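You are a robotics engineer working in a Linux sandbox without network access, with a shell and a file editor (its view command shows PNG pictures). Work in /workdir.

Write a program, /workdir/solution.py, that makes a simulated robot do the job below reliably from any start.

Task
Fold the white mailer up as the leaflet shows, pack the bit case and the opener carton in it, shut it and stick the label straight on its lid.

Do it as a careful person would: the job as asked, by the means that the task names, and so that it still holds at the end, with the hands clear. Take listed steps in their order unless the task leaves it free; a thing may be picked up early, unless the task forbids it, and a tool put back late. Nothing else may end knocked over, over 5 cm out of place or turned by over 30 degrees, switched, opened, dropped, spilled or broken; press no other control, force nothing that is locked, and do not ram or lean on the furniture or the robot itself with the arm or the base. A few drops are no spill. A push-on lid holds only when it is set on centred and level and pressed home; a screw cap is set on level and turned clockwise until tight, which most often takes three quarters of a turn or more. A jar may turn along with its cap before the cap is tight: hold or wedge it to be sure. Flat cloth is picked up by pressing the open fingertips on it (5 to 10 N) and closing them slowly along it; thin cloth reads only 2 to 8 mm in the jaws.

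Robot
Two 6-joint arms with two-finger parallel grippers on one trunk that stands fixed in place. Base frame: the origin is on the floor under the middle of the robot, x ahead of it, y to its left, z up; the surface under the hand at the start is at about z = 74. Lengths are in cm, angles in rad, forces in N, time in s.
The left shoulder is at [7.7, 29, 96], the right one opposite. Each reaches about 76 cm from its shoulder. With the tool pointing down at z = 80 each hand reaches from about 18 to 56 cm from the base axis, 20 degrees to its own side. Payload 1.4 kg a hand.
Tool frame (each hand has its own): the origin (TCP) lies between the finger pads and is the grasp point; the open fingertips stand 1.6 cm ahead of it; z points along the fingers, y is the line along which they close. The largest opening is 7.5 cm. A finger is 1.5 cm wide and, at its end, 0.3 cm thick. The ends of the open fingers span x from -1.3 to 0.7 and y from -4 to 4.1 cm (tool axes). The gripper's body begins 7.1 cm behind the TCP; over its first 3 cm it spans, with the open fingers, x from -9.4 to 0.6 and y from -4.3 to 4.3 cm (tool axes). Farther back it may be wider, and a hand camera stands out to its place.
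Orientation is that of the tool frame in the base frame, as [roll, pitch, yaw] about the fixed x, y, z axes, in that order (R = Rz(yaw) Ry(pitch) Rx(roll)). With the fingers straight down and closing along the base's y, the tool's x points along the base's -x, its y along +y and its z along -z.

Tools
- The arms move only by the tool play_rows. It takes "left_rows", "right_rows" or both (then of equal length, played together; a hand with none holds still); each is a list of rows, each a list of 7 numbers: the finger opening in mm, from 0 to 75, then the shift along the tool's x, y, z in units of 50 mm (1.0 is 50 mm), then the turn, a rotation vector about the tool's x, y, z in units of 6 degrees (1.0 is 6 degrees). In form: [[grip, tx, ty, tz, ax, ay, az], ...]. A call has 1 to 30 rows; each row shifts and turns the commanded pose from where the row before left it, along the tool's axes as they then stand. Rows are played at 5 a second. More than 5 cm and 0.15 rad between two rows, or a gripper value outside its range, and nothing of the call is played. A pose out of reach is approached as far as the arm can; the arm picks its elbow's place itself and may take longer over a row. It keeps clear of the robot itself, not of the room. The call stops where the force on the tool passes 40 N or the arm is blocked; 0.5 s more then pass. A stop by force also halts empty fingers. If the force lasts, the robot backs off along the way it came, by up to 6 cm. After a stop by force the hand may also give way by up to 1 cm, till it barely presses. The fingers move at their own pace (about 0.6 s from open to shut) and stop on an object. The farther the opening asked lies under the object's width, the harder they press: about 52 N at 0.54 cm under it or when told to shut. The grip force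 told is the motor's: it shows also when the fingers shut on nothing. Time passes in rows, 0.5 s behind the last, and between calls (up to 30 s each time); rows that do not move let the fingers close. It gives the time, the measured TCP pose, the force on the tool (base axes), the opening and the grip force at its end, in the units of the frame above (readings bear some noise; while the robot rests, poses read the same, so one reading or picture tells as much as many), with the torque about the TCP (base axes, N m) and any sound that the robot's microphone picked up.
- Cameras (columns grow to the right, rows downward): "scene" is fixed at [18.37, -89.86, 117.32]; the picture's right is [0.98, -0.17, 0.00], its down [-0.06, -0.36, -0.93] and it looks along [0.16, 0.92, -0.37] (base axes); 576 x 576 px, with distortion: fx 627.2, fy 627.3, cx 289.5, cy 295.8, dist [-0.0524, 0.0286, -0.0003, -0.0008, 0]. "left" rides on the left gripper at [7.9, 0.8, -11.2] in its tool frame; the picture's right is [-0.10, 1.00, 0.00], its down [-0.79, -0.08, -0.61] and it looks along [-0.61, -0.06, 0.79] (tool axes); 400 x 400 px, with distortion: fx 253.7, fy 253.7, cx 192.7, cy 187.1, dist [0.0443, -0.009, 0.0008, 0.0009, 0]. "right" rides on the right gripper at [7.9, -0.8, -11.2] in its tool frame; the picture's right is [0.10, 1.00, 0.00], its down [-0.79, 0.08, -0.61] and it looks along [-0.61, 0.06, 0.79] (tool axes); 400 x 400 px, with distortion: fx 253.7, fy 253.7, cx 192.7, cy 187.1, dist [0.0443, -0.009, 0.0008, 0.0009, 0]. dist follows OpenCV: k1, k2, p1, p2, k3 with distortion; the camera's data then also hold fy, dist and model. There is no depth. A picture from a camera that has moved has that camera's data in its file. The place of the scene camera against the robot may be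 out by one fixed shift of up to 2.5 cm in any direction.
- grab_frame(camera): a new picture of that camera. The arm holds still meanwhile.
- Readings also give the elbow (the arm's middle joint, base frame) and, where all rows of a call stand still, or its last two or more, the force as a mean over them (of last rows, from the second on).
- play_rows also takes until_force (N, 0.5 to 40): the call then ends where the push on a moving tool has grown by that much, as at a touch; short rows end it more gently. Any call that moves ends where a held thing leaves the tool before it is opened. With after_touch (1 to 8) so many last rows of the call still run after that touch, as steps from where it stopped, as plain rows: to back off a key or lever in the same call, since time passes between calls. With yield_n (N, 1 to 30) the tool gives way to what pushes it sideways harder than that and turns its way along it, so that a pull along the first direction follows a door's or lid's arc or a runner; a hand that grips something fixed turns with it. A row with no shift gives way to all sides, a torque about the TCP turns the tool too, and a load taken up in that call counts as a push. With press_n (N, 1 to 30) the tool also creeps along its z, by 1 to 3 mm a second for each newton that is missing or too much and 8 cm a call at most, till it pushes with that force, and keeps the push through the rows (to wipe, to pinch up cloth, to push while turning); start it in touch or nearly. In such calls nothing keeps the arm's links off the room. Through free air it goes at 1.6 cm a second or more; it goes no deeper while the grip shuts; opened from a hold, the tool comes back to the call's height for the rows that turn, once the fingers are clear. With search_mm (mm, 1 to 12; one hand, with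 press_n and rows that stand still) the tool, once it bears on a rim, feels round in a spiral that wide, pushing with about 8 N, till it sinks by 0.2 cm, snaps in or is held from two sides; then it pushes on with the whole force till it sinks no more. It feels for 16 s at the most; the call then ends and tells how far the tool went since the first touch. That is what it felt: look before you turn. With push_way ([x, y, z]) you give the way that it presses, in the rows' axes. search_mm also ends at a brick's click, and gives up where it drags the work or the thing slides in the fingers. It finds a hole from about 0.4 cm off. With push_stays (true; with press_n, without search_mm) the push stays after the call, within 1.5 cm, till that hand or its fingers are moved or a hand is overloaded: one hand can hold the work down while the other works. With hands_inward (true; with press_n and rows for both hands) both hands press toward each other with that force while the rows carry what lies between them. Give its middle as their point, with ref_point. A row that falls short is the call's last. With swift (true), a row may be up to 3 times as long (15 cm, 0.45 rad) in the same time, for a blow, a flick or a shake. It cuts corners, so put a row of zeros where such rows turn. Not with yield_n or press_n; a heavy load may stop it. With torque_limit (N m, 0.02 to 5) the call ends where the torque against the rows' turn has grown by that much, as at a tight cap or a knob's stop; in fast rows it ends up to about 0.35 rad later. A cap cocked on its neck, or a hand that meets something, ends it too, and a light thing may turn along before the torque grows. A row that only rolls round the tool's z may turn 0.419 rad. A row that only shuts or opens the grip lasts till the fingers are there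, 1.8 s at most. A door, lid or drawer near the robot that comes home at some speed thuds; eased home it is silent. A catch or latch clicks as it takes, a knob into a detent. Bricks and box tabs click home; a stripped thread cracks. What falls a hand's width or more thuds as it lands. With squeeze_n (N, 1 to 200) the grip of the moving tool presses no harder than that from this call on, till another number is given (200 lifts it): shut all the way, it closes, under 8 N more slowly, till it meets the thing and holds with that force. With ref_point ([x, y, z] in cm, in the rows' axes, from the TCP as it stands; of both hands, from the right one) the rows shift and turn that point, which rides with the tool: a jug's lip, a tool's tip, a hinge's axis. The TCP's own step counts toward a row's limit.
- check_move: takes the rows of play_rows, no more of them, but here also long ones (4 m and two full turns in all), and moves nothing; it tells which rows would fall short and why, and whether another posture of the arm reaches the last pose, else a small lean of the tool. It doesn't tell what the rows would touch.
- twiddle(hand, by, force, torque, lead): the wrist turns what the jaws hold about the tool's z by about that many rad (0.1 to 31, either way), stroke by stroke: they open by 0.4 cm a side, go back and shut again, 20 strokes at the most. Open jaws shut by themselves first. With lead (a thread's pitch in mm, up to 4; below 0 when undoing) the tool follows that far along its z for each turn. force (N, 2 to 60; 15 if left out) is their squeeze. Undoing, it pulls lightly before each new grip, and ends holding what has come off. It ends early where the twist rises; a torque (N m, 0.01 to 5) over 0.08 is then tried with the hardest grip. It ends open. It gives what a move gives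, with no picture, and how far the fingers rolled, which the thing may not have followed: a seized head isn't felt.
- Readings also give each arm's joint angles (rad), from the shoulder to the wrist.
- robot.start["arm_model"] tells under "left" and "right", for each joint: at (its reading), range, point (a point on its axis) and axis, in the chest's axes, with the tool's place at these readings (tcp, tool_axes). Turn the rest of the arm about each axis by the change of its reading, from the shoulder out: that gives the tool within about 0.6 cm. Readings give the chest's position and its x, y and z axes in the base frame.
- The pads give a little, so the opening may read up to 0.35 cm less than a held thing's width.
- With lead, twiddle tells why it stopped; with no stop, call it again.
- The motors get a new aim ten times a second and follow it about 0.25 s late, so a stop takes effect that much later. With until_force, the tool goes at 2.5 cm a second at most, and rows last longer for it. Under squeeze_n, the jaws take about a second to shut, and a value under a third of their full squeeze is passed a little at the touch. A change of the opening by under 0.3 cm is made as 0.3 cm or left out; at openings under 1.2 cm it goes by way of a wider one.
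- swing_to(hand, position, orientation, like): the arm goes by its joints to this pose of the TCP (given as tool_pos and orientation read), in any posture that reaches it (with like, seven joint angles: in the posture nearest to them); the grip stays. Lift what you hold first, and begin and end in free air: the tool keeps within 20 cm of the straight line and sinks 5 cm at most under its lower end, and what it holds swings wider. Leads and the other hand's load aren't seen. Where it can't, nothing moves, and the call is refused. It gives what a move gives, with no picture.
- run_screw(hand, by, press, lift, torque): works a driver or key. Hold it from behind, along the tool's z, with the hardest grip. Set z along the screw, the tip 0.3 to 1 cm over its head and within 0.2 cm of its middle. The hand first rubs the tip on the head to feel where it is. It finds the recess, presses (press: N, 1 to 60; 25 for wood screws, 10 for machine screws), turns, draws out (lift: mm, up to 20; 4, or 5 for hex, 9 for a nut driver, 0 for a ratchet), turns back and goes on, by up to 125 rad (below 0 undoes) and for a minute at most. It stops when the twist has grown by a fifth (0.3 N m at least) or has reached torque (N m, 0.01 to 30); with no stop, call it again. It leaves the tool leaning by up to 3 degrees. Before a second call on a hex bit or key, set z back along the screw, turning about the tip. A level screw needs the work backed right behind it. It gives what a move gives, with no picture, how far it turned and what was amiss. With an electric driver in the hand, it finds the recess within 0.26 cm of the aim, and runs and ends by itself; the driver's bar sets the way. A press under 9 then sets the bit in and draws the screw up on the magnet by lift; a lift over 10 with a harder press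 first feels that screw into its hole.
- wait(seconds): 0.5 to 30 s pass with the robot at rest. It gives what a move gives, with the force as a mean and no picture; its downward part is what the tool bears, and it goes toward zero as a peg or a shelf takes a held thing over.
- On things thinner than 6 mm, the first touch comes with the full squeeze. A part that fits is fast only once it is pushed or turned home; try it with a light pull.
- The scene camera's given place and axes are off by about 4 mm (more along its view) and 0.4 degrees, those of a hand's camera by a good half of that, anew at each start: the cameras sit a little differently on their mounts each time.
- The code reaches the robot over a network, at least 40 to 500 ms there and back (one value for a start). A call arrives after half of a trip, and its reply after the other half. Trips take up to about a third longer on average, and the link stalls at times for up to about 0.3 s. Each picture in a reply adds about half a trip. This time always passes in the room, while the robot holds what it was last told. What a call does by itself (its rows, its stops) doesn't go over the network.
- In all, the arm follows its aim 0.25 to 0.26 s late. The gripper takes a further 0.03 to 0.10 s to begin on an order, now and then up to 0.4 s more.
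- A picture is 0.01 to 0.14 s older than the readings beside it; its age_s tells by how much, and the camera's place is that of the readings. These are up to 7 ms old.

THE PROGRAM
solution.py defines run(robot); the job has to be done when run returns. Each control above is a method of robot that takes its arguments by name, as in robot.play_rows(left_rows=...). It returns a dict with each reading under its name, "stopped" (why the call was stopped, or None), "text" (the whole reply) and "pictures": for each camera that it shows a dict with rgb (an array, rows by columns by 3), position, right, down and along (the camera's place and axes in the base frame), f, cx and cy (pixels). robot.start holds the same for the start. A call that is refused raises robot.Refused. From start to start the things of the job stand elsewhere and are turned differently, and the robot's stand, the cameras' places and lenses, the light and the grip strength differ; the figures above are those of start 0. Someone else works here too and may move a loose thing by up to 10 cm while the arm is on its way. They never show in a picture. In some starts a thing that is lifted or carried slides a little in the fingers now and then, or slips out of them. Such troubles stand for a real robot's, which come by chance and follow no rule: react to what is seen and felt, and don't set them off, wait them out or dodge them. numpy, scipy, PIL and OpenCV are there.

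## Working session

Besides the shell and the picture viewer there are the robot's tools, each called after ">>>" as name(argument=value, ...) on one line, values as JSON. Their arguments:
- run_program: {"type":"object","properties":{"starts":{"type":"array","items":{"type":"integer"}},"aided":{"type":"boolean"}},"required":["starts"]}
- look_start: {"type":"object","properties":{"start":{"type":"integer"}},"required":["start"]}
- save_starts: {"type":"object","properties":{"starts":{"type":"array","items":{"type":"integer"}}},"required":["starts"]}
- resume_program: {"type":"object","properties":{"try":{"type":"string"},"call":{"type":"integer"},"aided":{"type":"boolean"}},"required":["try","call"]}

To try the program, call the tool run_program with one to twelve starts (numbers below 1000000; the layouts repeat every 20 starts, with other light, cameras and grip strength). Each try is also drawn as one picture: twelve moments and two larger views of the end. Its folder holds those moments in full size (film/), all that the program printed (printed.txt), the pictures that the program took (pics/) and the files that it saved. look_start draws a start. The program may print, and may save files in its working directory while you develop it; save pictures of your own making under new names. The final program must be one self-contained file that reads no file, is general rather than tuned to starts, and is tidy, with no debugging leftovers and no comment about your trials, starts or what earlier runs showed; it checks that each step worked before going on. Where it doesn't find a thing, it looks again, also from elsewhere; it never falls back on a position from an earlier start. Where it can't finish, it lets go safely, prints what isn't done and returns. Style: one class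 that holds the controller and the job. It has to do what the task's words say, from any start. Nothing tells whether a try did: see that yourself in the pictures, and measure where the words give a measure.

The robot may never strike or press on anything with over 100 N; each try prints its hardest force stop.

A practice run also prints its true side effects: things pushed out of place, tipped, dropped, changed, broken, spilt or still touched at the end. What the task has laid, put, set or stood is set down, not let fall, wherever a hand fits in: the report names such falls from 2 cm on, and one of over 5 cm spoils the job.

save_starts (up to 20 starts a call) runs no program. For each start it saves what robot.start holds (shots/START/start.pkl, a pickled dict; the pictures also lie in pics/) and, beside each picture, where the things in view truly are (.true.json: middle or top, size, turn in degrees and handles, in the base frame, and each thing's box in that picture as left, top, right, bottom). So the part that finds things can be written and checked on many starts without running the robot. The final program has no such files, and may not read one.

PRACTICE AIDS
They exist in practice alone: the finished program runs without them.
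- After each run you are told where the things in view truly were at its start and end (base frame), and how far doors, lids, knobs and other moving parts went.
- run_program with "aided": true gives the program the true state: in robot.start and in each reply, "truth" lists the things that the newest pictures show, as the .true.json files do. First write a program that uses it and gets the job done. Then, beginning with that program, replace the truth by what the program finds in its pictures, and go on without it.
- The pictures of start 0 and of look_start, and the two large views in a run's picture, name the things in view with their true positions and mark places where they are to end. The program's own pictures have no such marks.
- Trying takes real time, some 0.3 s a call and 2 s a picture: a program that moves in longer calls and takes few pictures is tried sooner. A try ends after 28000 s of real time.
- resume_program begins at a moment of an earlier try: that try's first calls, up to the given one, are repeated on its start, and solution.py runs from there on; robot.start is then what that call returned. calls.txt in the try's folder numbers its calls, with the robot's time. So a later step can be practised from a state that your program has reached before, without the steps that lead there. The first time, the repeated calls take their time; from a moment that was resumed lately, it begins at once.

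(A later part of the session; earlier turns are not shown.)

```bash
cd /workdir && wc -l src/*.py && cat src/3_control.py
```

```text
  379 src/1_geometry.py
  434 src/2_vision.py
  355 src/3_control.py
  738 src/4_steps.py
 1906 total
# ---------------------------------------------------------------- the job

# Left-hand poses (point, yaw, pitch, roll) from which the flat blank is seen; the right hand mirrors them.
WIDE_STATIONS = [((11, 12, 13), 10, 10, 0), ((-4, 20, 16), 5, 0, -55), ((-4, 15, 17), -40, 40, 5),
                 ((4, 24, 15), -50, 55, 0), ((12, 16, 13), -105, 0, 10)]
CLOSE_STATIONS = [((0, 12, 7), -100, 25, -20), ((14, 17, 10), -105, -10, 0), ((12, 9, 10), -110, 40, 5),
                  ((-8, 21, 20), -60, 40, 20), ((7, 10, 6), -30, 50, 15), ((6, 15, 9), 20, 65, -5),
                  ((7, 7, 10), 25, 45, -60), ((-10, 7, 11), 5, -10, -45)]
LOOKOUT = ((-1, 21, 15), -70, 25, 0)
OTHER_LOOKOUTS = ((-3, 20, 21), -55, 5, 0), ((2, 27, 19), -70, 20, 0)
PARKED = ((-3, 36, 18), -60, 30, 0)

# Where the mailer is put for the walls and the left side, for the right side, for the tuck flap and for the rest.
FIRST_PLACE, SECOND_PLACE, TUCK_PLACE, LAST_PLACE = vec(39, 3, 8), vec(38, 16.5, 0), vec(37, 3, 0), vec(39, 9, 7)

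# Grip force for what is packed, in the order of packing, and where along the label the fingertips take it.
ITEMS = {'bit case': 20, 'opener carton': 10}
LABEL_GRIP = -2.5

WING_DOUBTS = {'left wing': (2, 15, 30)}
WINGS_DOUBTS = {'lid': range(-30, 46, 15), 'left wing': (10, 40, 65, 95), 'right wing': (10, 40, 65, 95)}
LID_DOUBTS = {'lid': range(10, 95, 12), 'tuck': (45, 60, 88)}


def side_doubts(hand):
    return {f'{hand} outer': (0, 16, 33, 50, 90), f'{hand} top': (0, 15, 38, 81), f'{hand} inner': (0, 30, 70, 98)}


class MailerJob:
    def __init__(self, robot):
        self.robot = robot
        self.reading = robot.start
        self.errors = {LEFT: np.zeros(24), RIGHT: np.zeros(24), 'scene': np.zeros(6)}
        self.sightings, self.blank_frames = [], []
        self.wood_hues = {camera: [] for camera in self.errors}
        self.box, self.flat_place = ORIGIN.copy(), None
        self.folds = dict.fromkeys(PANELS, 0.0)
        self.items = {}
        self.carried = self.label_hold = None
        self.clicks = self.carton_offset = 0
        self.grips = {hand: 10 * self.opening(hand) for hand in HANDS}
        self.commanded, self.aims = {}, {}
        for hand in HANDS:
            self.rest(hand)

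    # ------------------------------------------------------------ controller

    @staticmethod
    def expect(condition, complaint):
        if not condition:
            raise RuntimeError(complaint)

    def opening(self, hand):
        return self.reading[f'{hand}_opening']

    def read_pose(self, hand):
        return (vec(*self.reading[f'{hand}_tool_pos']),
                Rotation.from_euler('xyz', self.reading[f'{hand}_orientation']).as_matrix())

    def corrected(self, hand, tcp, axes):
        q = inverse(hand, tcp, axes)[0]
        return true_pose(hand, q, gravity_torques(hand, q), self.errors[hand])

    def tip(self, hand, frame=None):
        """The way at which the hand is, in the given frame or the box frame."""
        frame = self.box if frame is None else frame
        tcp, axes = self.corrected(hand, *self.read_pose(hand))
        return to_frame(frame, tcp + axes @ TIP), rot_z(-frame[2]) @ axes

    def aim(self, hand, frame=None):
        """The way to which the hand was last sent, without its force."""
        frame = self.box if frame is None else frame
        return to_frame(frame, self.aims[hand][0]), rot_z(-frame[2]) @ self.aims[hand][1]

    def rest(self, hand):
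        """Take the place where the hand is as the start of its next move."""
        self.commanded[hand] = self.read_pose(hand)
        self.aims[hand] = way_to_base(ORIGIN, self.tip(hand, ORIGIN))

    def command_for(self, hand, tip, axes, force):
        """The pose to ask for so that the soft, misreading arm stands at the tip pose and exerts the force."""
        goal = tip - axes @ TIP
        tcp, turn = goal, axes
        for _ in range(3):
            got = self.corrected(hand, tcp, turn)
            tcp, turn = tcp + goal - got[0], axes @ got[1].T @ turn
        if not force.any():
            return tcp, turn
        q = inverse(hand, tcp, turn)[0]
        _, _, points, directions = forward(hand, q)
        torques = np.cross(directions, tcp + turn @ TIP - points) @ force / 100
        return forward(hand, q + torques / JOINT_STIFFNESS)[:2]

    def slack(self, hand, ways, frame):
        """How much room (rad) the joints have at these ways; less near the trunk or far aside, where a wall may be."""
        poses = [self.command_for(hand, *way_to_base(frame, way)) for way in ways]
        aside = max(abs(tcp - axes @ WRIST_TO_TCP)[1] for tcp, axes in poses)
        return min(0.25, *(min(inverse(hand, *pose)[1], trunk_gap(*pose) / 12) for pose in poses)) - max(aside - 41, 0) / 100

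    def rows_to(self, poses):
        """Rows for each hand that lead from its commanded pose to the given one."""
        gaps = np.array([gap(self.commanded[hand], pose) for hand, pose in poses.items()])
        count = int((gaps / (4.9, 0.147)).max()) + 1
        rows = {hand: [] for hand in poses}
        for hand, pose in poses.items():
            first = last = self.commanded[hand]
            for i in range(count):
                now = blend(first, pose, (i + 1) / count)
                shift, turn = (now[0] - last[0]) @ last[1], rotation_vector(last[1].T @ now[1])
                rows[hand].append(np.r_[self.grips[hand], shift / 5, np.degrees(turn) / 6].tolist())
                last = now
            self.commanded[hand] = pose
        return rows

    def play(self, path, **options):
        """Play a list of {hand: pose}. Returns why it stopped early, or None; a stop relaxes both arms."""
        parts = [self.rows_to(poses) for poses in path]
        rows = {hand: [row for part in parts for row in part[hand]] for hand in path[0]}
        for first in range(0, max(map(len, rows.values())), 30):
            self.reading = self.robot.play_rows(
                **{f'{hand}_rows': rows[hand][first:first + 30] for hand in rows}, **options)
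            self.clicks += str(self.reading.get('heard')).count('click')
            stop = self.reading['stopped'] or ('out of reach' if 'out of reach' in self.reading['text'] else None)
            if self.reading['stopped']:
                self.commanded = {hand: self.read_pose(hand) for hand in HANDS}
            if stop:
                for hand in rows:
                    self.rest(hand)
                return str(stop)
        return None

    def move(self, routes, grip=None, step=2.5, free=False, frame=None, loaded=False, **options):
        """Take the hands through their ways together; a shorter route waits at its end.

        After a move through free air, part of the lag that is left is made up in the next move.
        A loaded move ends where the held thing leaves the hand.
        """
        frame = self.box if frame is None else frame
        path = []
        for leg in range(max(map(len, routes.values()))):
            goals = {hand: way_to_base(frame, ways[min(leg, len(ways) - 1)]) for hand, ways in routes.items()}
            count = 1
            for hand, goal in goals.items():
                distance, turn = gap(self.aims[hand], goal)
                load = np.linalg.norm(goal[2] - self.aims[hand][2])
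                count = max(count, *np.ceil([distance / step, (turn + 0.012 * load) / 0.12, load / 5]).astype(int))
            path += [{hand: self.command_for(hand, *blend(self.aims[hand], goal, (i + 1) / count))
                      for hand, goal in goals.items()} for i in range(count)]
            self.aims.update(goals)
        if grip is not None:
            self.grips.update(dict.fromkeys(routes, float(np.clip(grip, 0, 75))))
        stop = self.play(path, **options)
        while stop and ('held thing' in stop or (free and stop == 'out of reach')):
            if loaded:
                return self.wait(0.5)
            behind = [sum(gap(self.commanded[hand], poses[hand])[0] for hand in routes) for poses in path]
            path = path[np.argmin(behind) + 1:]
            stop = path and self.play(path, **options)
        self.expect(not stop, f'a move was stopped ({stop})')
        self.aims.update(goals)
        if free:
            for hand in routes:
                self.commanded[hand] = blend(self.commanded[hand], self.read_pose(hand), 0.6)

    def go(self, hand, *ways, **options):
        self.move({hand: ways}, **options)

    def both(self, route, **options):
        self.move({hand: route(hand) for hand in HANDS}, **options)

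    def swing(self, hand, way, frame=None):
        """Ways from the hand's aim to the given way that are straight in joint space and do not dip."""
        frame = self.box if frame is None else frame
        ends = self.aims[hand], way_to_base(frame, way)
        q = [inverse(hand, end[0] - end[1] @ TIP, end[1])[0] for end in ends]
        ways = []
        for part in (0.25, 0.5, 0.75):
            tcp, axes = forward(hand, q[0] + part * (q[1] - q[0]))[:2]
            tip = tcp + axes @ TIP
            tip[2] = max(tip[2], min(ends[0][0][2], ends[1][0][2]))
            ways.append((to_frame(frame, tip), rot_z(-frame[2]) @ axes))
        return ways + [way]

    def fly(self, hand, *ways, frame=None, **options):
        """A free move to the first way by the joints, and on through the others."""
        self.go(hand, *self.swing(hand, ways[0], frame), *ways[1:], frame=frame, **{'step': 4, 'free': True, **options})

    def set_grip(self, grip, *hands, **options):
        self.grips.update(dict.fromkeys(hands, float(np.clip(grip, 0, 75))))
        self.play([{hand: self.commanded[hand] for hand in hands}], **options)

    def holds(self, hand, least=0.12, most=0.45):
        return self.grips[hand] == 0 and least <= self.opening(hand) <= most

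    def pinch(self, hand, what, least=0.12, most=0.45, **options):
        self.set_grip(0, hand, **options)
        self.expect(self.holds(hand, least, most), f'the {hand} hand missed {what}')

    def press(self, hand, ways, force, **options):
        """Come down on the last of the ways, feel the height there and bear on it."""
        *approach, way = ways
        self.go(hand, *approach, shifted(way, z=1.5), free=True, **options)
        self.go(hand, shifted(way, z=-0.4), step=0.7)
        felt = shifted(way, z=self.tip(hand)[0][2] - way[0][2])
        self.go(hand, pushing(felt, force))
        missing = force - self.reading[f'{hand}_contact_force'][2]
        if missing > 6:
            self.go(hand, pushing(felt, force + min(missing, 12) - 3))

    def back_out(self, hand):
        """Open a pinch, draw the fingers back along themselves and raise them over the walls."""
        point, axes = self.tip(hand)
        self.go(hand, (point, axes))
        if 0.1 < self.opening(hand) < 5:
            self.set_grip(10 * self.opening(hand) + 25, hand, squeeze_n=200)
        if point[2] < 15 or abs(point[1]) < 15:
            point = point - 7 * axes[:, 2]
            self.go(hand, (point, axes), (np.maximum(point, (-np.inf, -np.inf, 15)), axes), free=True)

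    def wait(self, seconds):
        self.reading = self.robot.wait(seconds=seconds)

    # ------------------------------------------------------------ seeing

    def develop(self, camera, picture):
        """The shot for a picture taken at the present readings."""
        left, _, right = np.linalg.svd(np.c_[picture['right'], picture['down'], picture['along']])
        mount = {'camera': camera, 'eye': vec(*picture['position']), 'axes': left @ right}
        if camera in HANDS:
            tcp, axes = self.read_pose(camera)
            q = inverse(camera, tcp, axes)[0]
            mount.update(eye=(mount['eye'] - tcp) @ axes, axes=axes.T @ mount['axes'],
                         joints=q, torques=gravity_torques(camera, q))
        shot = {'fy': picture['f'], 'dist': np.zeros(5), **picture, 'mount': mount}
        shot['eye'], shot['axes'] = camera_pose(mount, self.errors[camera])
        hue, shot['green'], shot['light'] = shades(picture['rgb'])
        hues, wood = self.wood_hues[camera], wood_hue(shot, hue)
        if wood is not None and len(hues) < 9:
            hues.append(wood)
        shot['hue'] = hue - (np.median(hues) if hues else -0.4)
        table = (np.abs(shot['hue']) < 0.12) & (shot['light'] > np.log(35))
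        for shade, usual in (('green', -0.2), ('light', np.log(110))):
            shot[shade] -= np.median(shot[shade][table]) if table.sum() > 500 else usual
        return shot

    def shoot(self, camera):
        return self.develop(camera, self.robot.grab_frame(camera=camera)['pictures'][camera])

    def withdraw(self, *hands, to=LOOKOUT):
        """Open the hands and take them to where their cameras overlook the mailer."""
        self.move({hand: self.swing(hand, sided(hand, *to)) for hand in hands}, grip=75, step=4, free=True)

    def shoot_past_fingers(self, camera):
        """A shot in which the camera's own fingers are blacked out."""
        shot = self.shoot(camera)
        if camera in HANDS:
            tips = TIP + np.outer((-0.5, 0.5), self.opening(camera) * EY)
            first, last = np.sort(project({**shot, **shot['mount']}, tips)[:, 0]).astype(int)
            shot['light'][262:] = shot['light'][140:, :first + 8] = shot['light'][140:, last - 8:] = -5
        return shot

    def look(self, doubts=None):
        """Bring the box frame and the folds up to date; if the view is poor, the idle hands look from elsewhere."""
        idle = [hand for hand in HANDS if self.grips[hand] == 75]
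        for station in (None, *OTHER_LOOKOUTS):
            if station and idle:
                self.withdraw(*idle, to=station)
            prior = dict(self.folds, x=self.box[0], y=self.box[1], yaw=self.box[2])
            shots = [self.shoot_past_fingers(camera) for camera in self.errors]
            state = fit_mailer(shots, prior, doubts or {})
            if state:
                self.box, self.folds = frame_of(state), {name: state[name] for name in PANELS}
                self.carton_offset = carton_offset(shots, self.box)
                return
        self.expect(False, 'the mailer is not seen clearly')

    def look_flat(self):
        """Find the flat blank again near where it was."""
        self.withdraw(*HANDS)
        shots = [self.shoot(camera) for camera in self.errors]
        frame, area = match_blank(shots, self.box, 16, 24)
        if area > 800:
            self.box = frame
        else:
            self.find_blank()
            shots = [self.shoot(camera) for camera in self.errors]
        state = flat_state(self.box)
        self.box = frame_of(fit_edges(shots, state, state, {'x': 2, 'y': 2, 'yaw': 4}, (0.15, 0.005), (8, 5, 3, 2))[0])

    def find_blank(self):
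        """Search the whole table for the flat blank, if need be from several places."""
        for stand in (None, ((26, 22, 22), -25, 5, 0), ((30, 34, 18), -60, 20, 0), ((34, 12, 24), 0, -5, 0)):
            if stand:
                self.both(lambda hand: self.swing(hand, sided(hand, *stand), ORIGIN),
                          grip=75, step=4, free=True, frame=ORIGIN)
            shots = [self.shoot(camera) for camera in self.errors]
            frame, area = match_blank(shots, vec(35, -5, 0), 28, 60)
            if area > 800:
                self.box = frame
                return
        self.expect(False, 'the flat mailer was not found')

    def survey(self, stations):
        """Look at the flat blank from the stations and calibrate arms and cameras on it."""
        index = len(self.blank_frames)
        frame = vec(np.clip(self.box[0], 32, 36), np.clip(self.box[1], -8, 8), 0)
        shots = []
        for number, station in enumerate(stations):
            self.both(lambda hand: self.swing(hand, sided(hand, *station), frame),
                      grip=75, step=4, free=True, frame=frame)
            shots += [self.shoot(camera) for camera in (self.errors if number == 1 else HANDS)]
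        errors, frames = self.errors, self.blank_frames + [self.box]
        for _ in range(2):
            sightings = []
            for shot in shots:
                shot['eye'], shot['axes'] = camera_pose(shot['mount'], errors[shot['mount']['camera']])
                seen = locate_camera(shot, frames[-1])
                if seen:
                    sightings.append((shot['mount'], index, seen))
            errors, frames, misfits = calibrate(self.sightings + sightings, errors, frames)
        for hand in HANDS:
            good = sum(mount['camera'] == hand and misfit < 7
                       for (mount, *_), misfit in zip(sightings, misfits[len(self.sightings):]))
            self.expect(good >= 0.7 * len(stations), 'the pictures of the flat mailer do not agree')
        self.sightings += sightings
        self.errors, self.blank_frames, self.box = errors, list(frames), frames[-1].copy()
        for hand in HANDS:
            self.aims[hand] = way_to_base(ORIGIN, self.tip(hand, ORIGIN))

    def overlook(self, hand, point, distance):
        """The way, in the base frame, from which the hand's camera best looks down on the point."""
        def way(yaw, pitch):
            axes = tool(yaw, pitch)
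            return point - axes @ (3.5 - 0.3 * distance, 0, distance), axes

        def merit(choice):
            return self.slack(hand, [way(*choice)], ORIGIN) - abs(choice[1] + 15) / 400 - abs(choice[0]) / 3000

        return way(*max(itertools.product(range(-60, 61, 20), range(-15, 46, 10)), key=merit))

    def find(self, hand, name, near=None):
        """Look for a thing on the hand's side of the table, and again from close above till it is seen whole."""
        height = LABEL_HEIGHT if name == 'label' else 0
        places = [vec(x, SIDE[hand] * y, height) for x, y in ((42, 34), (34, 24), (52, 26), (48, 44), (32, 42))]
        for place in ([] if near is None else [vec(*near[:2], height)]) + places:
            distance = 12 if near is not None and (place[:2] == near[:2]).all() else 22 - height
            for aside in (0, 0, 0, -4, 4):
                self.fly(hand, self.overlook(hand, place + (0, aside, 0), distance), grip=75, frame=ORIGIN)
                seen = spot(self.shoot_past_fingers(hand) if height else self.shoot(hand), name, height)
                if not seen or seen[1] > 9 or SIDE[hand] * seen[0][1] < 0:
                    break
                if seen[1] < 1 and np.linalg.norm(seen[0][:2] - place[:2]) < 4 and distance == 12:
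                    return seen[0]
                place, distance = vec(*seen[0][:2], height), 12
        self.expect(False, f'the {name} was not found')
```

```bash
cd /workdir && sed -n 1,420p src/4_steps.py
```

```text
    # ------------------------------------------------------------ making room

    def item_grasp(self, item, target):
        """Tool axes, in the item's frame, and the target frame that leave the left arm most room to move."""
        choices = []
        for end, target_end, pitch in itertools.product((0, 180), (0, 180), (15, 30, 0, -12, 42)):
            axes, there = tool(end, pitch), target + vec(0, 0, target_end)
            room = min(self.slack(LEFT, [(z * EZ, axes) for z in (0.6, 9)], frame) for frame in (item, there))
            choices.append((room - abs(pitch - 15) / 500, axes, there))
        return max(choices, key=lambda choice: choice[0])[1:]

    def item_frame(self, name, near, level=0):
        """The frame, turned like the given one, in which the left camera sees the whole item; None if it does not."""
        seen = spot(self.shoot(LEFT), name, level)
        if seen and seen[1] < 1.6:
            return vec(*seen[0][:2], near[2] + wrap(seen[0][2] - near[2], 180))
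        return None

    def pick(self, name, target):
        """Grip the item and lift it a little. Returns the tool axes, and the target frame for that grip."""
        def check():
            seen = self.item_frame(name, item)
            self.expect(seen is not None and (np.abs(seen - item) < (1.2, 1.2, 10)).all(), f'the {name} has moved')

        item = self.items[name] = self.find(LEFT, name, self.items.get(name))
        axes, there = self.item_grasp(item, target)
        self.fly(LEFT, (7 * EZ, axes), (3.2 * EZ, axes), grip=75, frame=item)
        check()
        self.go(LEFT, (0.7 * EZ, axes), step=0.3, frame=item, until_force=15)
        check()
        self.lift(name, item, axes, 0)
        return axes, there

    def lift(self, name, frame, axes, level):
        self.pinch(LEFT, f'the {name}', *SIZES[name][1] + vec(-0.5, 0.3), squeeze_n=ITEMS[name])
        self.carried = name, axes, self.tip(LEFT)[0][2] - level
        self.carry([((level + 3.7) * EZ, axes)], frame)

    def carry(self, ways, frame, step=2.5):
        """Move the held item; if it slips out, note where that was."""
        name = self.carried[0]
        self.go(LEFT, *ways, step=step, frame=frame, loaded=True)
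        if not self.holds(LEFT, *SIZES[name][1] + vec(-0.5, 0.3)):
            self.items[name], self.carried = self.tip(LEFT, ORIGIN)[0] * (1, 1, 0), None
            self.expect(False, f'the {name} slipped from the fingers')

    def set_down(self, frame, level):
        """Lower the item that hangs over the frame, and look twice on the way for where it sits in the fingers."""
        name, axes, overhang = self.carried
        aim = frame
        for height in (level + overhang + 0.8, level + min(overhang, 0.6) - 0.1):
            point = self.tip(LEFT, frame)[0]
            seen = self.item_frame(name, frame, point[2] - overhang)
            if seen is not None:
                aim = vec(*to_base(frame, point)[:2], aim[2]) + frame - seen
            self.carry([(point[2] * EZ, axes), (height * EZ, axes)], aim, step=1.2)
        self.set_grip(10 * self.opening(LEFT) + 10, LEFT, squeeze_n=200)
        self.items[name], self.carried = frame, None
        self.go(LEFT, (10 * EZ, axes), free=True, frame=aim)

    def clear_table(self):
        """Set the things to be packed aside if they lie where the mailer will be folded."""
        def corners(name, frame):
            return to_base(frame, SIZES[name] * list(itertools.product((-.5, 0, .5), (-.5, .5), (0,))))[:, :2]

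        places = self.items
        places.update({name: self.find(LEFT, name, places.get(name)) for name in ITEMS})
        for (name, other), wish in zip(itertools.permutations(ITEMS), ((36, 34, 0), (49, 34, 0))):
            if corners(name, places[name])[:, 1].min() > 30:
                continue
            taken = np.vstack([corners(other, places[other]), to_base(self.box, RIM_POINTS)[:, :2]])
            sites = [vec(x, *site) for x in range(35, 56, 2) for site in ((35, 0), (39, 0), (37.5, 90))]
            site = max(sites, key=lambda site: min(np.linalg.norm(
                corners(name, site)[:, None] - taken, axis=2).min(), 3.3) - 0.03 * np.abs(site - wish).sum())
            axes, site = self.pick(name, site)
            self.carry(self.swing(LEFT, (3.7 * EZ, axes), site), site)
            self.set_down(site, 0)

    def slide(self, target):
        """Slide the flat blank towards the target frame, with the fingertips of both hands on its side flaps."""
        def touch(hand, part=0, z=0):
            point, axes = sided(hand, (3.5, 12, CARD + 0.3 + z), -60, 8, 0)
            return to_base(self.box + (target - self.box) * part, point) - TABLE * EZ, axes

        def dragged(hand):
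            ways = [touch(hand, part) for part in np.linspace(0, 1.15, 6)]
            lead = (ways[-1][0] - ways[0][0]) / max(gap(ways[0], ways[-1])[0], 1)
            return [shifted(way, *1.5 * lead) for way in ways]

        self.both(lambda hand: self.swing(hand, touch(hand, z=6), ORIGIN) + [touch(hand, z=1.2)],
                  grip=0, step=4, free=True, frame=ORIGIN)
        self.both(lambda hand: [touch(hand)] * 6, frame=ORIGIN, press_n=3)
        self.both(dragged, step=1.2, frame=ORIGIN, press_n=3)
        self.box = target.copy()
        for hand in HANDS:
            self.rest(hand)
        self.both(lambda hand: [shifted(self.aim(hand), z=z) for z in (2, 7)], free=True)

    def centre(self):
        """Bring the flat blank square in front of the robot."""
        for _ in range(10):
            self.look_flat()
            if (np.abs(self.box - self.flat_place) < (0.9, 2, 4)).all():
                return
            self.slide(self.flat_place)
        self.expect(False, 'the flat mailer does not slide')

    # ------------------------------------------------------------ front and back walls

    def lift_wing(self, radius):
        """Crease the left wing so that it stands clear of the table and a finger fits under it."""
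        axes = tool(14, 25, -8)

        def finger(y, z):
            way = by_finger((vec(17.5, y, z), axes), np.sign(axes[1, 1]), 45)
            return way[0] + 0.6 * axes[:, 0] * np.sign(axes[2, 0]), axes

        self.fly(LEFT, finger(14.1, 8), finger(14.1, 1.2), grip=45)
        hold = vec(15.5, 2, 0.6), tool(20, 26, 34)
        self.press(RIGHT, self.swing(RIGHT, shifted(hold, -1.5, -2, 7)) + [hold], 18, grip=0, step=4)
        self.go(LEFT, finger(14.1, -0.7), step=0.5)
        level = self.tip(LEFT)[0][2] - finger(14.1, 0)[0][2] + 0.12
        self.go(LEFT, finger(14.1, level), finger(8.15 + radius, level), step=0.5)
        self.go(LEFT, *[finger(4.4 + radius + 3.75 * cos(angle), level + 5.03 * sin(angle))
                        for angle in (1.5, 3, 4.5, 6, *np.linspace(8, 50, 7))], finger(14.8, 5), step=1.2)
        self.go(RIGHT, hold, shifted(hold, x=-2, z=5), free=True)
        self.folds['left wing'] = 14
        self.withdraw(*HANDS)
        self.look(WING_DOUBTS)

    def raise_lid(self):
        """Lift the lid by its wing till it stays off the table, then swing it upright on a finger and pinch it."""
        def under(x, y, z):
            return by_finger((vec(x, y, z), tool(22, 0, -68)), 1, 75)

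        self.fly(LEFT, under(15.5, 17, 7), under(15.5, 16, 1.5), grip=75)
        hold = vec(-3.5, -7, 0.65), tool(90, 44)
        self.press(RIGHT, self.swing(RIGHT, shifted(hold, z=5.5)) + [hold], 22, grip=50)
        wing = self.folds['left wing']
        self.go(LEFT, under(15.5, 15, 0.3), under(17, wing_reach(wing), 0.3), step=0.7)
        self.go(LEFT, *[lid_lift(angle, wing=wing) for angle in range(6, 49, 6)], step=2)
        self.wait(2)
        self.go(LEFT, *[lid_lift(angle, wing=wing) for angle in (40, 30, 20, 10, 4)], lid_lift(4), step=2)
        self.go(LEFT, *[lid_lift(angle) for angle in (*range(12, 67, 9), 75, 85, 96)], step=2)
        for grip in (50, 25, 0):
            self.go(LEFT, lid_lift(96, grip), grip=grip)
        self.expect(self.holds(LEFT), 'the left hand missed the lid')
        self.go(LEFT, lid_pinch(98, 98, 7))
        self.go(RIGHT, shifted(hold, z=1), shifted(hold, -2, -6, 7.5), free=True)
        self.folds.update({'back': 85, 'lid': 12, 'left wing': 6})

    def lid_angles(self):
        """The angles of the back wall and the lid from the table."""
        return self.folds['back'], self.folds['back'] + self.folds['lid']

    def take_lid(self, way):
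        if gap(self.tip(LEFT), way)[0] > 3:
            self.fly(LEFT, shifted(way, y=11, z=2), grip=75)
        self.go(LEFT, way, step=1.5)
        self.pinch(LEFT, 'the lid')

    def drag_blank(self):
        """Take the blank by its upright lid to where it is folded; the floor trails behind the lid."""
        self.withdraw(RIGHT)
        target, trail = FIRST_PLACE + (-0.3, -0.3, 1), vec(4, 2.5, 3)
        for _ in range(3):
            self.box = target + trail
            self.go(LEFT, lid_pinch(98, 98, 2), step=1.5)
            self.expect(self.holds(LEFT), 'the lid slipped from the fingers')
            self.box = target.copy()
            self.withdraw(RIGHT)
            self.look({'back': (75, 85, 95), 'lid': (-10, 5, 20)})
            if (np.abs(self.box - target) < (0.8, 1.5, 4)).all():
                break
            trail += target - self.box

    def fold_back_wall(self):
        """Overbend the back wall so that it stays upright, and bend the lid back out of the way."""
        if self.folds['back'] < 35:
            if self.folds['back'] < 6:
                self.centre()
                for radius in (2.6, 2.1, 1.7):
                    if self.folds['left wing'] < 10:
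                        self.lift_wing(radius)
                self.expect(self.folds['left wing'] >= 10, 'the wing slips off the finger')
            self.raise_lid()
        else:
            back, lid = self.lid_angles()
            self.take_lid(lid_pinch(back, lid))
            self.go(LEFT, *[lid_pinch(*angles, 7) for angles in np.linspace((back, lid), (98, 98), 6)], step=1.5)
        self.drag_blank()
        self.go(LEFT, *[lid_pinch(angle, angle, 7) for angle in np.linspace(100, 137, 9)], step=1.5)
        self.folds.update(back=136, lid=2)
        self.look()
        self.expect(self.holds(LEFT) and abs(self.folds['back'] - 136) < 12, 'the back wall does not follow the lid')
        clear = vec(2, -14, 14), tool(65, 30, 4)
        self.fly(RIGHT, clear, back_push(136, off=4), grip=0, step=2.5)
        self.go(RIGHT, back_push(136), back_push(141, 12), step=1)
        self.move({LEFT: [lid_pinch(149, 137), lid_pinch(157, 135)], RIGHT: [back_push(149, 20), back_push(157, 28)]},
                  step=0.5)
        self.wait(2)
        self.go(LEFT, *[lid_pinch(154, lid) for lid in (127, 117, 107)], step=1)
        self.wait(4)
        self.go(LEFT, lid_pinch(154, 127))
        self.move({LEFT: [lid_pinch(147, 121, 3), lid_pinch(139, 115, 7)],
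                   RIGHT: [back_push(149, 14), back_push(141, 8)]}, step=0.5)
        self.go(RIGHT, back_push(138, off=4), clear, free=True)
        self.go(LEFT, *[lid_pinch(angle, angle - 24, 4) for angle in np.linspace(134, 96, 8)], step=2)
        self.go(LEFT, lid_pinch(96, 72), grip=50)
        self.folds.update({'back': 95, 'lid': -30, 'left wing': 10, 'left back ear': -42, 'right back ear': -42})
        self.withdraw(RIGHT)
        self.look()
        self.expect(self.folds['back'] > 84 and self.folds['lid'] < -12, 'the back wall springs back')

    def raise_front_wall(self):
        """Lift the blank by its lid to get a finger under the front wall, and turn that wall upright."""
        back = self.folds['back']
        lid = back + self.folds['lid'] + 5

        def held(lift):
            return shifted(lid_pinch(back, lid), z=lift)

        def wall(angle, force=0, radius=3.3):
            return front_pinch(angle, force, radius, pitch=26, y=-5)

        def scoop(x, z):
            return vec(x, -5, z) + 3.75 * slope(46), wall(44)[1]

        self.take_lid(held(0))
        self.fly(RIGHT, (vec(-9, -9, 12), wall(70)[1]), scoop(-12.4, 3), scoop(-12.4, 0.9), grip=75, step=2.5)
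        self.go(LEFT, held(3), held(6.8), step=1.5)
        self.go(RIGHT, scoop(-9.3, 0.9), step=1)
        self.go(LEFT, held(0.8), step=1.2)
        for grip in (50, 25, 0):
            self.go(RIGHT, blend(wall(44)[:2], scoop(-9.3, 0.9), grip / 75), grip=grip)
        self.expect(self.holds(RIGHT), 'the right hand missed the front wall')
        self.go(LEFT, held(0.3), grip=45)
        self.go(RIGHT, wall(50, 6), *[wall(angle, 10) for angle in (60, 75, 90)], step=1.5)
        self.go(LEFT, shifted(held(0), y=9, z=3), free=True)
        self.folds['front'] = 87
        self.withdraw(LEFT)
        self.box[0] += 1.5
        self.look()

    def fold_front_wall(self):
        """Overbend the front wall while the left hand holds the floor down, and keep hold of that wall."""
        if self.folds['front'] < 38:
            self.raise_front_wall()
        hold = vec(2.6, 5.5, 0.65), tool(-90, 32, 8)
        self.fly(LEFT, shifted(hold, -2.6, 9.5, 9.5), shifted(hold, z=2.5), grip=0, step=2.5)
        self.press(LEFT, [hold], 23)
        if self.holds(RIGHT):
            self.go(RIGHT, front_pinch(88, 0, 3.8, 26, -5))
            self.set_grip(20, RIGHT)
            self.go(RIGHT, front_pinch(72, 0, 4.5, 26, -5), free=True)
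        self.go(RIGHT, front_pinch(60, 0, 8, 26, -5), free=True)
        self.go(RIGHT, front_push(30, radius=7.5), front_push(30), grip=0, free=True)
        self.go(RIGHT, *[front_push(angle) for angle in np.linspace(50, 138, 9)],
                front_push(146, 14), front_push(156, 27), step=1.5)
        self.wait(6)
        self.go(RIGHT, *[front_push(angle) for angle in np.linspace(142, 72, 8)])
        self.folds.update({'front': 92, 'left front ear': -38, 'right front ear': -38})
        self.go(RIGHT, front_pinch(75, radius=8.5), free=True)
        self.take_front_wall()
        self.go(LEFT, shifted(hold, z=1), shifted(hold, -1.6, 0.5, 8.5), shifted(hold, -2, 10, 12), free=True)

    def take_front_wall(self):
        angle = self.folds['front']
        self.fly(RIGHT, front_pinch(angle, radius=8.5), step=2.5)
        self.set_grip(35, RIGHT)
        self.go(RIGHT, front_pinch(angle), step=1.5)
        self.pinch(RIGHT, 'the front wall')
        self.go(RIGHT, front_pinch(92, 10))

    # ------------------------------------------------------------ side walls

    def fold_ears(self, hand):
        """Overbend the two ears on this hand's side, so that they stay turned in."""
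        def back(angle, turned=None):
            turned = angle if turned is None else turned
            axes = sided(hand, ORIGIN, np.interp(turned, [-50, 30, 100], [0, 12, 35]),
                         np.interp(turned, [-50, 100], [5, -8]), -58)[1]
            return ear_point(hand, 'back', angle, 83), axes

        def front(angle, turned=None):
            roll = np.interp(angle if turned is None else turned, [110, 150], [0, -15])
            return ear_point(hand, 'front', angle, 90), sided(hand, ORIGIN, -75, 50, roll)[1]

        side = SIDE[hand]
        self.fly(hand, *[sided(hand, point, 0, 5, -58) for point in ((9, 20, 9), (11, 15, 2.4), (10.8, 11.6, 2.2))],
                 grip=0, step=2.5)
        self.go(hand, *[back(angle) for angle in np.linspace(-30, 158, 11)], step=1.2)
        self.wait(4)
        self.go(hand, *[back(angle, 100) for angle in (130, 105, 80, 60)], shifted(back(60, 100), y=4 * side, z=3),
                step=1.5, free=True)
        self.go(hand, sided(hand, (-3, 20, 11), -30, 30, -25), shifted(front(-58), -2, 4 * side, 3),
                shifted(front(-58), x=-1), free=True)
        self.go(hand, *[front(angle) for angle in np.linspace(-40, 158, 11)], step=1.2)
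        self.wait(4)
        self.go(hand, *[front(angle, 0) for angle in (130, 105, 80, 60)], shifted(front(60), y=4 * side, z=4),
                step=1.5, free=True)
        self.folds.update({f'{hand} front ear': 85, f'{hand} back ear': 87})

    def raise_flap(self, hand):
        """The other hand lifts the box for a moment, so that a finger gets under the long side flap."""
        holder, flap = OTHER[hand], [f'{hand} {name}' for name in ('outer', 'top', 'inner')]
        if holder == RIGHT:
            up = front_pinch(80, 6), front_pinch(62), shifted(front_pinch(62), z=3.5)
            down = front_pinch(64), front_pinch(90, 15)
        else:
            up, down = (side_pinch(LEFT), side_pinch(LEFT, 6.5)), (side_pinch(LEFT), side_pinch(LEFT, force=15))
        self.fly(hand, flap_push(hand, 24, 9, -30), flap_push(hand, 25, 3, -40), flap_push(hand, 24.8, 1, -42),
                 grip=0, step=2.5)
        creased = sum(self.folds[name] for name in flap) > 45
        self.go(holder, *up)
        self.go(hand, flap_push(hand, 15 if creased else 20.6, 0.9, -50), step=1)
        self.go(holder, *down, step=1)
        if not creased:
            self.go(hand, flap_push(hand, 20.2, 2, -50), step=1.2)
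            self.folds.update(dict.fromkeys(flap, 6))
            self.look()
            self.expect(sum(self.folds[name] for name in flap) > 7, 'the finger did not get under the side flap')
            self.go(hand, *[flap_push(hand, *place) for place in (
                (19.9, 3.6, -50), (18.2, 2.3, -52), (16.2, 1.1, -54), (15.7, 2.1, -54, 5))], step=0.8)
        self.expect(self.holds(holder, most=1.3), 'the mailer slipped from the fingers')

    def roll_flap(self, hand):
        """One finger stands the flap's outer wall up while the other rolls the rest over the ears and down inside."""
        self.go(hand, flap_push(hand, 14.6, 2.9, -54, 12), flap_push(hand, 12.9, 4.2, -55, 20), step=0.8)
        for place in ((12.4, 4.6, -55, 24, 20), (11.9, 4.9, -55, 27, 38), (11.4, 5.1, -55, 30, 56)):
            self.go(hand, flap_push(hand, *place), grip=place[-1], step=0.7)
        self.go(hand, *[flap_push(hand, y, z, roll, 33, 60) for y, z, roll in (
            (10.7, 5.1, -45), (10.1, 4.9, -33), (9.8, 4.5, -23))], grip=60, step=0.7)
        for inner, outer in (((4, 5.8), (9.8, 4.3)), ((4.6, 4.2), (9.7, 3.7)), ((5.2, 3.2), (9.8, 3.3)),
                             ((6, 2.4), (9.8, 2.8)), ((6.8, 2.3), (9.8, 2.6))):
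            way, grip = astride(hand, inner, outer)
            self.go(hand, way, grip=grip, step=0.5)
        self.go(hand, side_pinch(hand, 2.4, y=8.6, roll=5), grip=0)
        self.go(hand, side_pinch(hand, 2.4), step=0.15)
        self.expect(self.holds(hand, 0.7, 1.3), f'the {hand} side flap did not roll over')

    def guide_wall(self, hand):
        """Close the fingers to just the double wall's thickness, which puts its tabs over their slots."""
        for grip in (9.5, 9.5, 9.2, 9.8, 9.5):
            self.set_grip(13, hand)
            self.go(hand, palm_press(hand, 1.4), step=0.3)
            self.set_grip(grip, hand)
            if self.opening(hand) < 0.975 and self.reading[f'{hand}_finger_force'] < 12:
                return

    def seat_tabs(self, hand):
        """Guide the double wall between the fingers and press on its top till both its tabs click into the floor."""
        offset = 0.8 * (self.tip(hand)[0][1] - self.aim(hand)[0][1])
        self.box[:2] = to_base(self.box, offset * EY)[:2]
        self.set_grip(13, hand)
        self.go(hand, blend(side_pinch(hand, 3.4), palm_press(hand, 2.6), 0.5), palm_press(hand, 2.4), step=0.7)
        for _ in range(4):
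            if self.clicks >= 2:
                break
            self.guide_wall(hand)
            with contextlib.suppress(RuntimeError):
                for step in range(2, 16):
                    self.go(hand, palm_press(hand, 1.4 - 0.08 * step, 2.2 * step), step=0.15)
                    if self.clicks >= 2 or np.linalg.norm(self.reading[f'{hand}_contact_force']) > 33:
                        break
            self.go(hand, palm_press(hand, 1.6))
        self.set_grip(13, hand)
        self.set_grip(35, hand)
        self.go(hand, side_pinch(hand, 10.5), free=True)
        if self.clicks >= 2:
            self.note_side(hand, 90, 81, 98, 89, 89)

    def note_side(self, hand, *angles):
        names = (f'{hand} {name}' for name in ('outer', 'top', 'inner', 'front ear', 'back ear'))
        self.folds.update(zip(names, angles), front=89)

    def side_locked(self, hand):
        return min(self.folds[f'{hand} outer'], self.folds[f'{hand} inner']) > 80

    def fold_side(self, hand):
        ears = {f'{hand} {wall} ear': (-40, 0, 45, 85) for wall in ('front', 'back')}
        if not self.side_locked(hand):
            (self.hold_by_front if hand == LEFT else self.hold_by_side)()
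            self.withdraw(hand)
            self.look()
            if min(self.folds[ear] for ear in ears) < 65:
                self.fold_ears(hand)
                self.withdraw(hand)
                self.look(ears)
                self.expect(min(self.folds[ear] for ear in ears) > 55, f'the {hand} ears spring back')
            self.clicks = 0
            self.raise_flap(hand)
            self.note_side(hand, 50, 38, 70, 85, 85)
            self.roll_flap(hand)
            self.seat_tabs(hand)
            self.withdraw(hand)
            self.look(side_doubts(hand))
        self.expect(self.side_locked(hand), f'the {hand} side wall does not lock')

    def hold_by_front(self):
        """The right hand, pinching the front wall, puts the box in its first place and holds it down."""
        if not self.holds(RIGHT):
            self.take_front_wall()
        self.go(RIGHT, front_pinch(92, 1))
        self.box = FIRST_PLACE + (1, 0, 0)
        self.go(RIGHT, front_pinch(92, 1), front_pinch(92, 15), step=1)

    def hold_by_side(self, target=SECOND_PLACE):
        """The left hand, pinching the side wall, takes the box to the target frame and holds it down."""
        if not self.holds(LEFT, 0.6, 1.3):
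            self.fly(LEFT, side_pinch(LEFT, 11), side_pinch(LEFT, 8), grip=35)
            self.go(LEFT, side_pinch(LEFT))
            self.pinch(LEFT, 'the side wall', 0.6, 1.3)
        if self.holds(RIGHT):
            self.go(RIGHT, front_pinch(90), grip=30)
            self.go(RIGHT, front_pinch(90, radius=9), (vec(-8, -16, 14), tool(45, 20)), free=True)
        elif target[1] < self.box[1]:
            self.fly(RIGHT, sided(RIGHT, *PARKED), frame=target)
        self.go(LEFT, side_pinch(LEFT, 3.6))
        self.box = target.copy()
```

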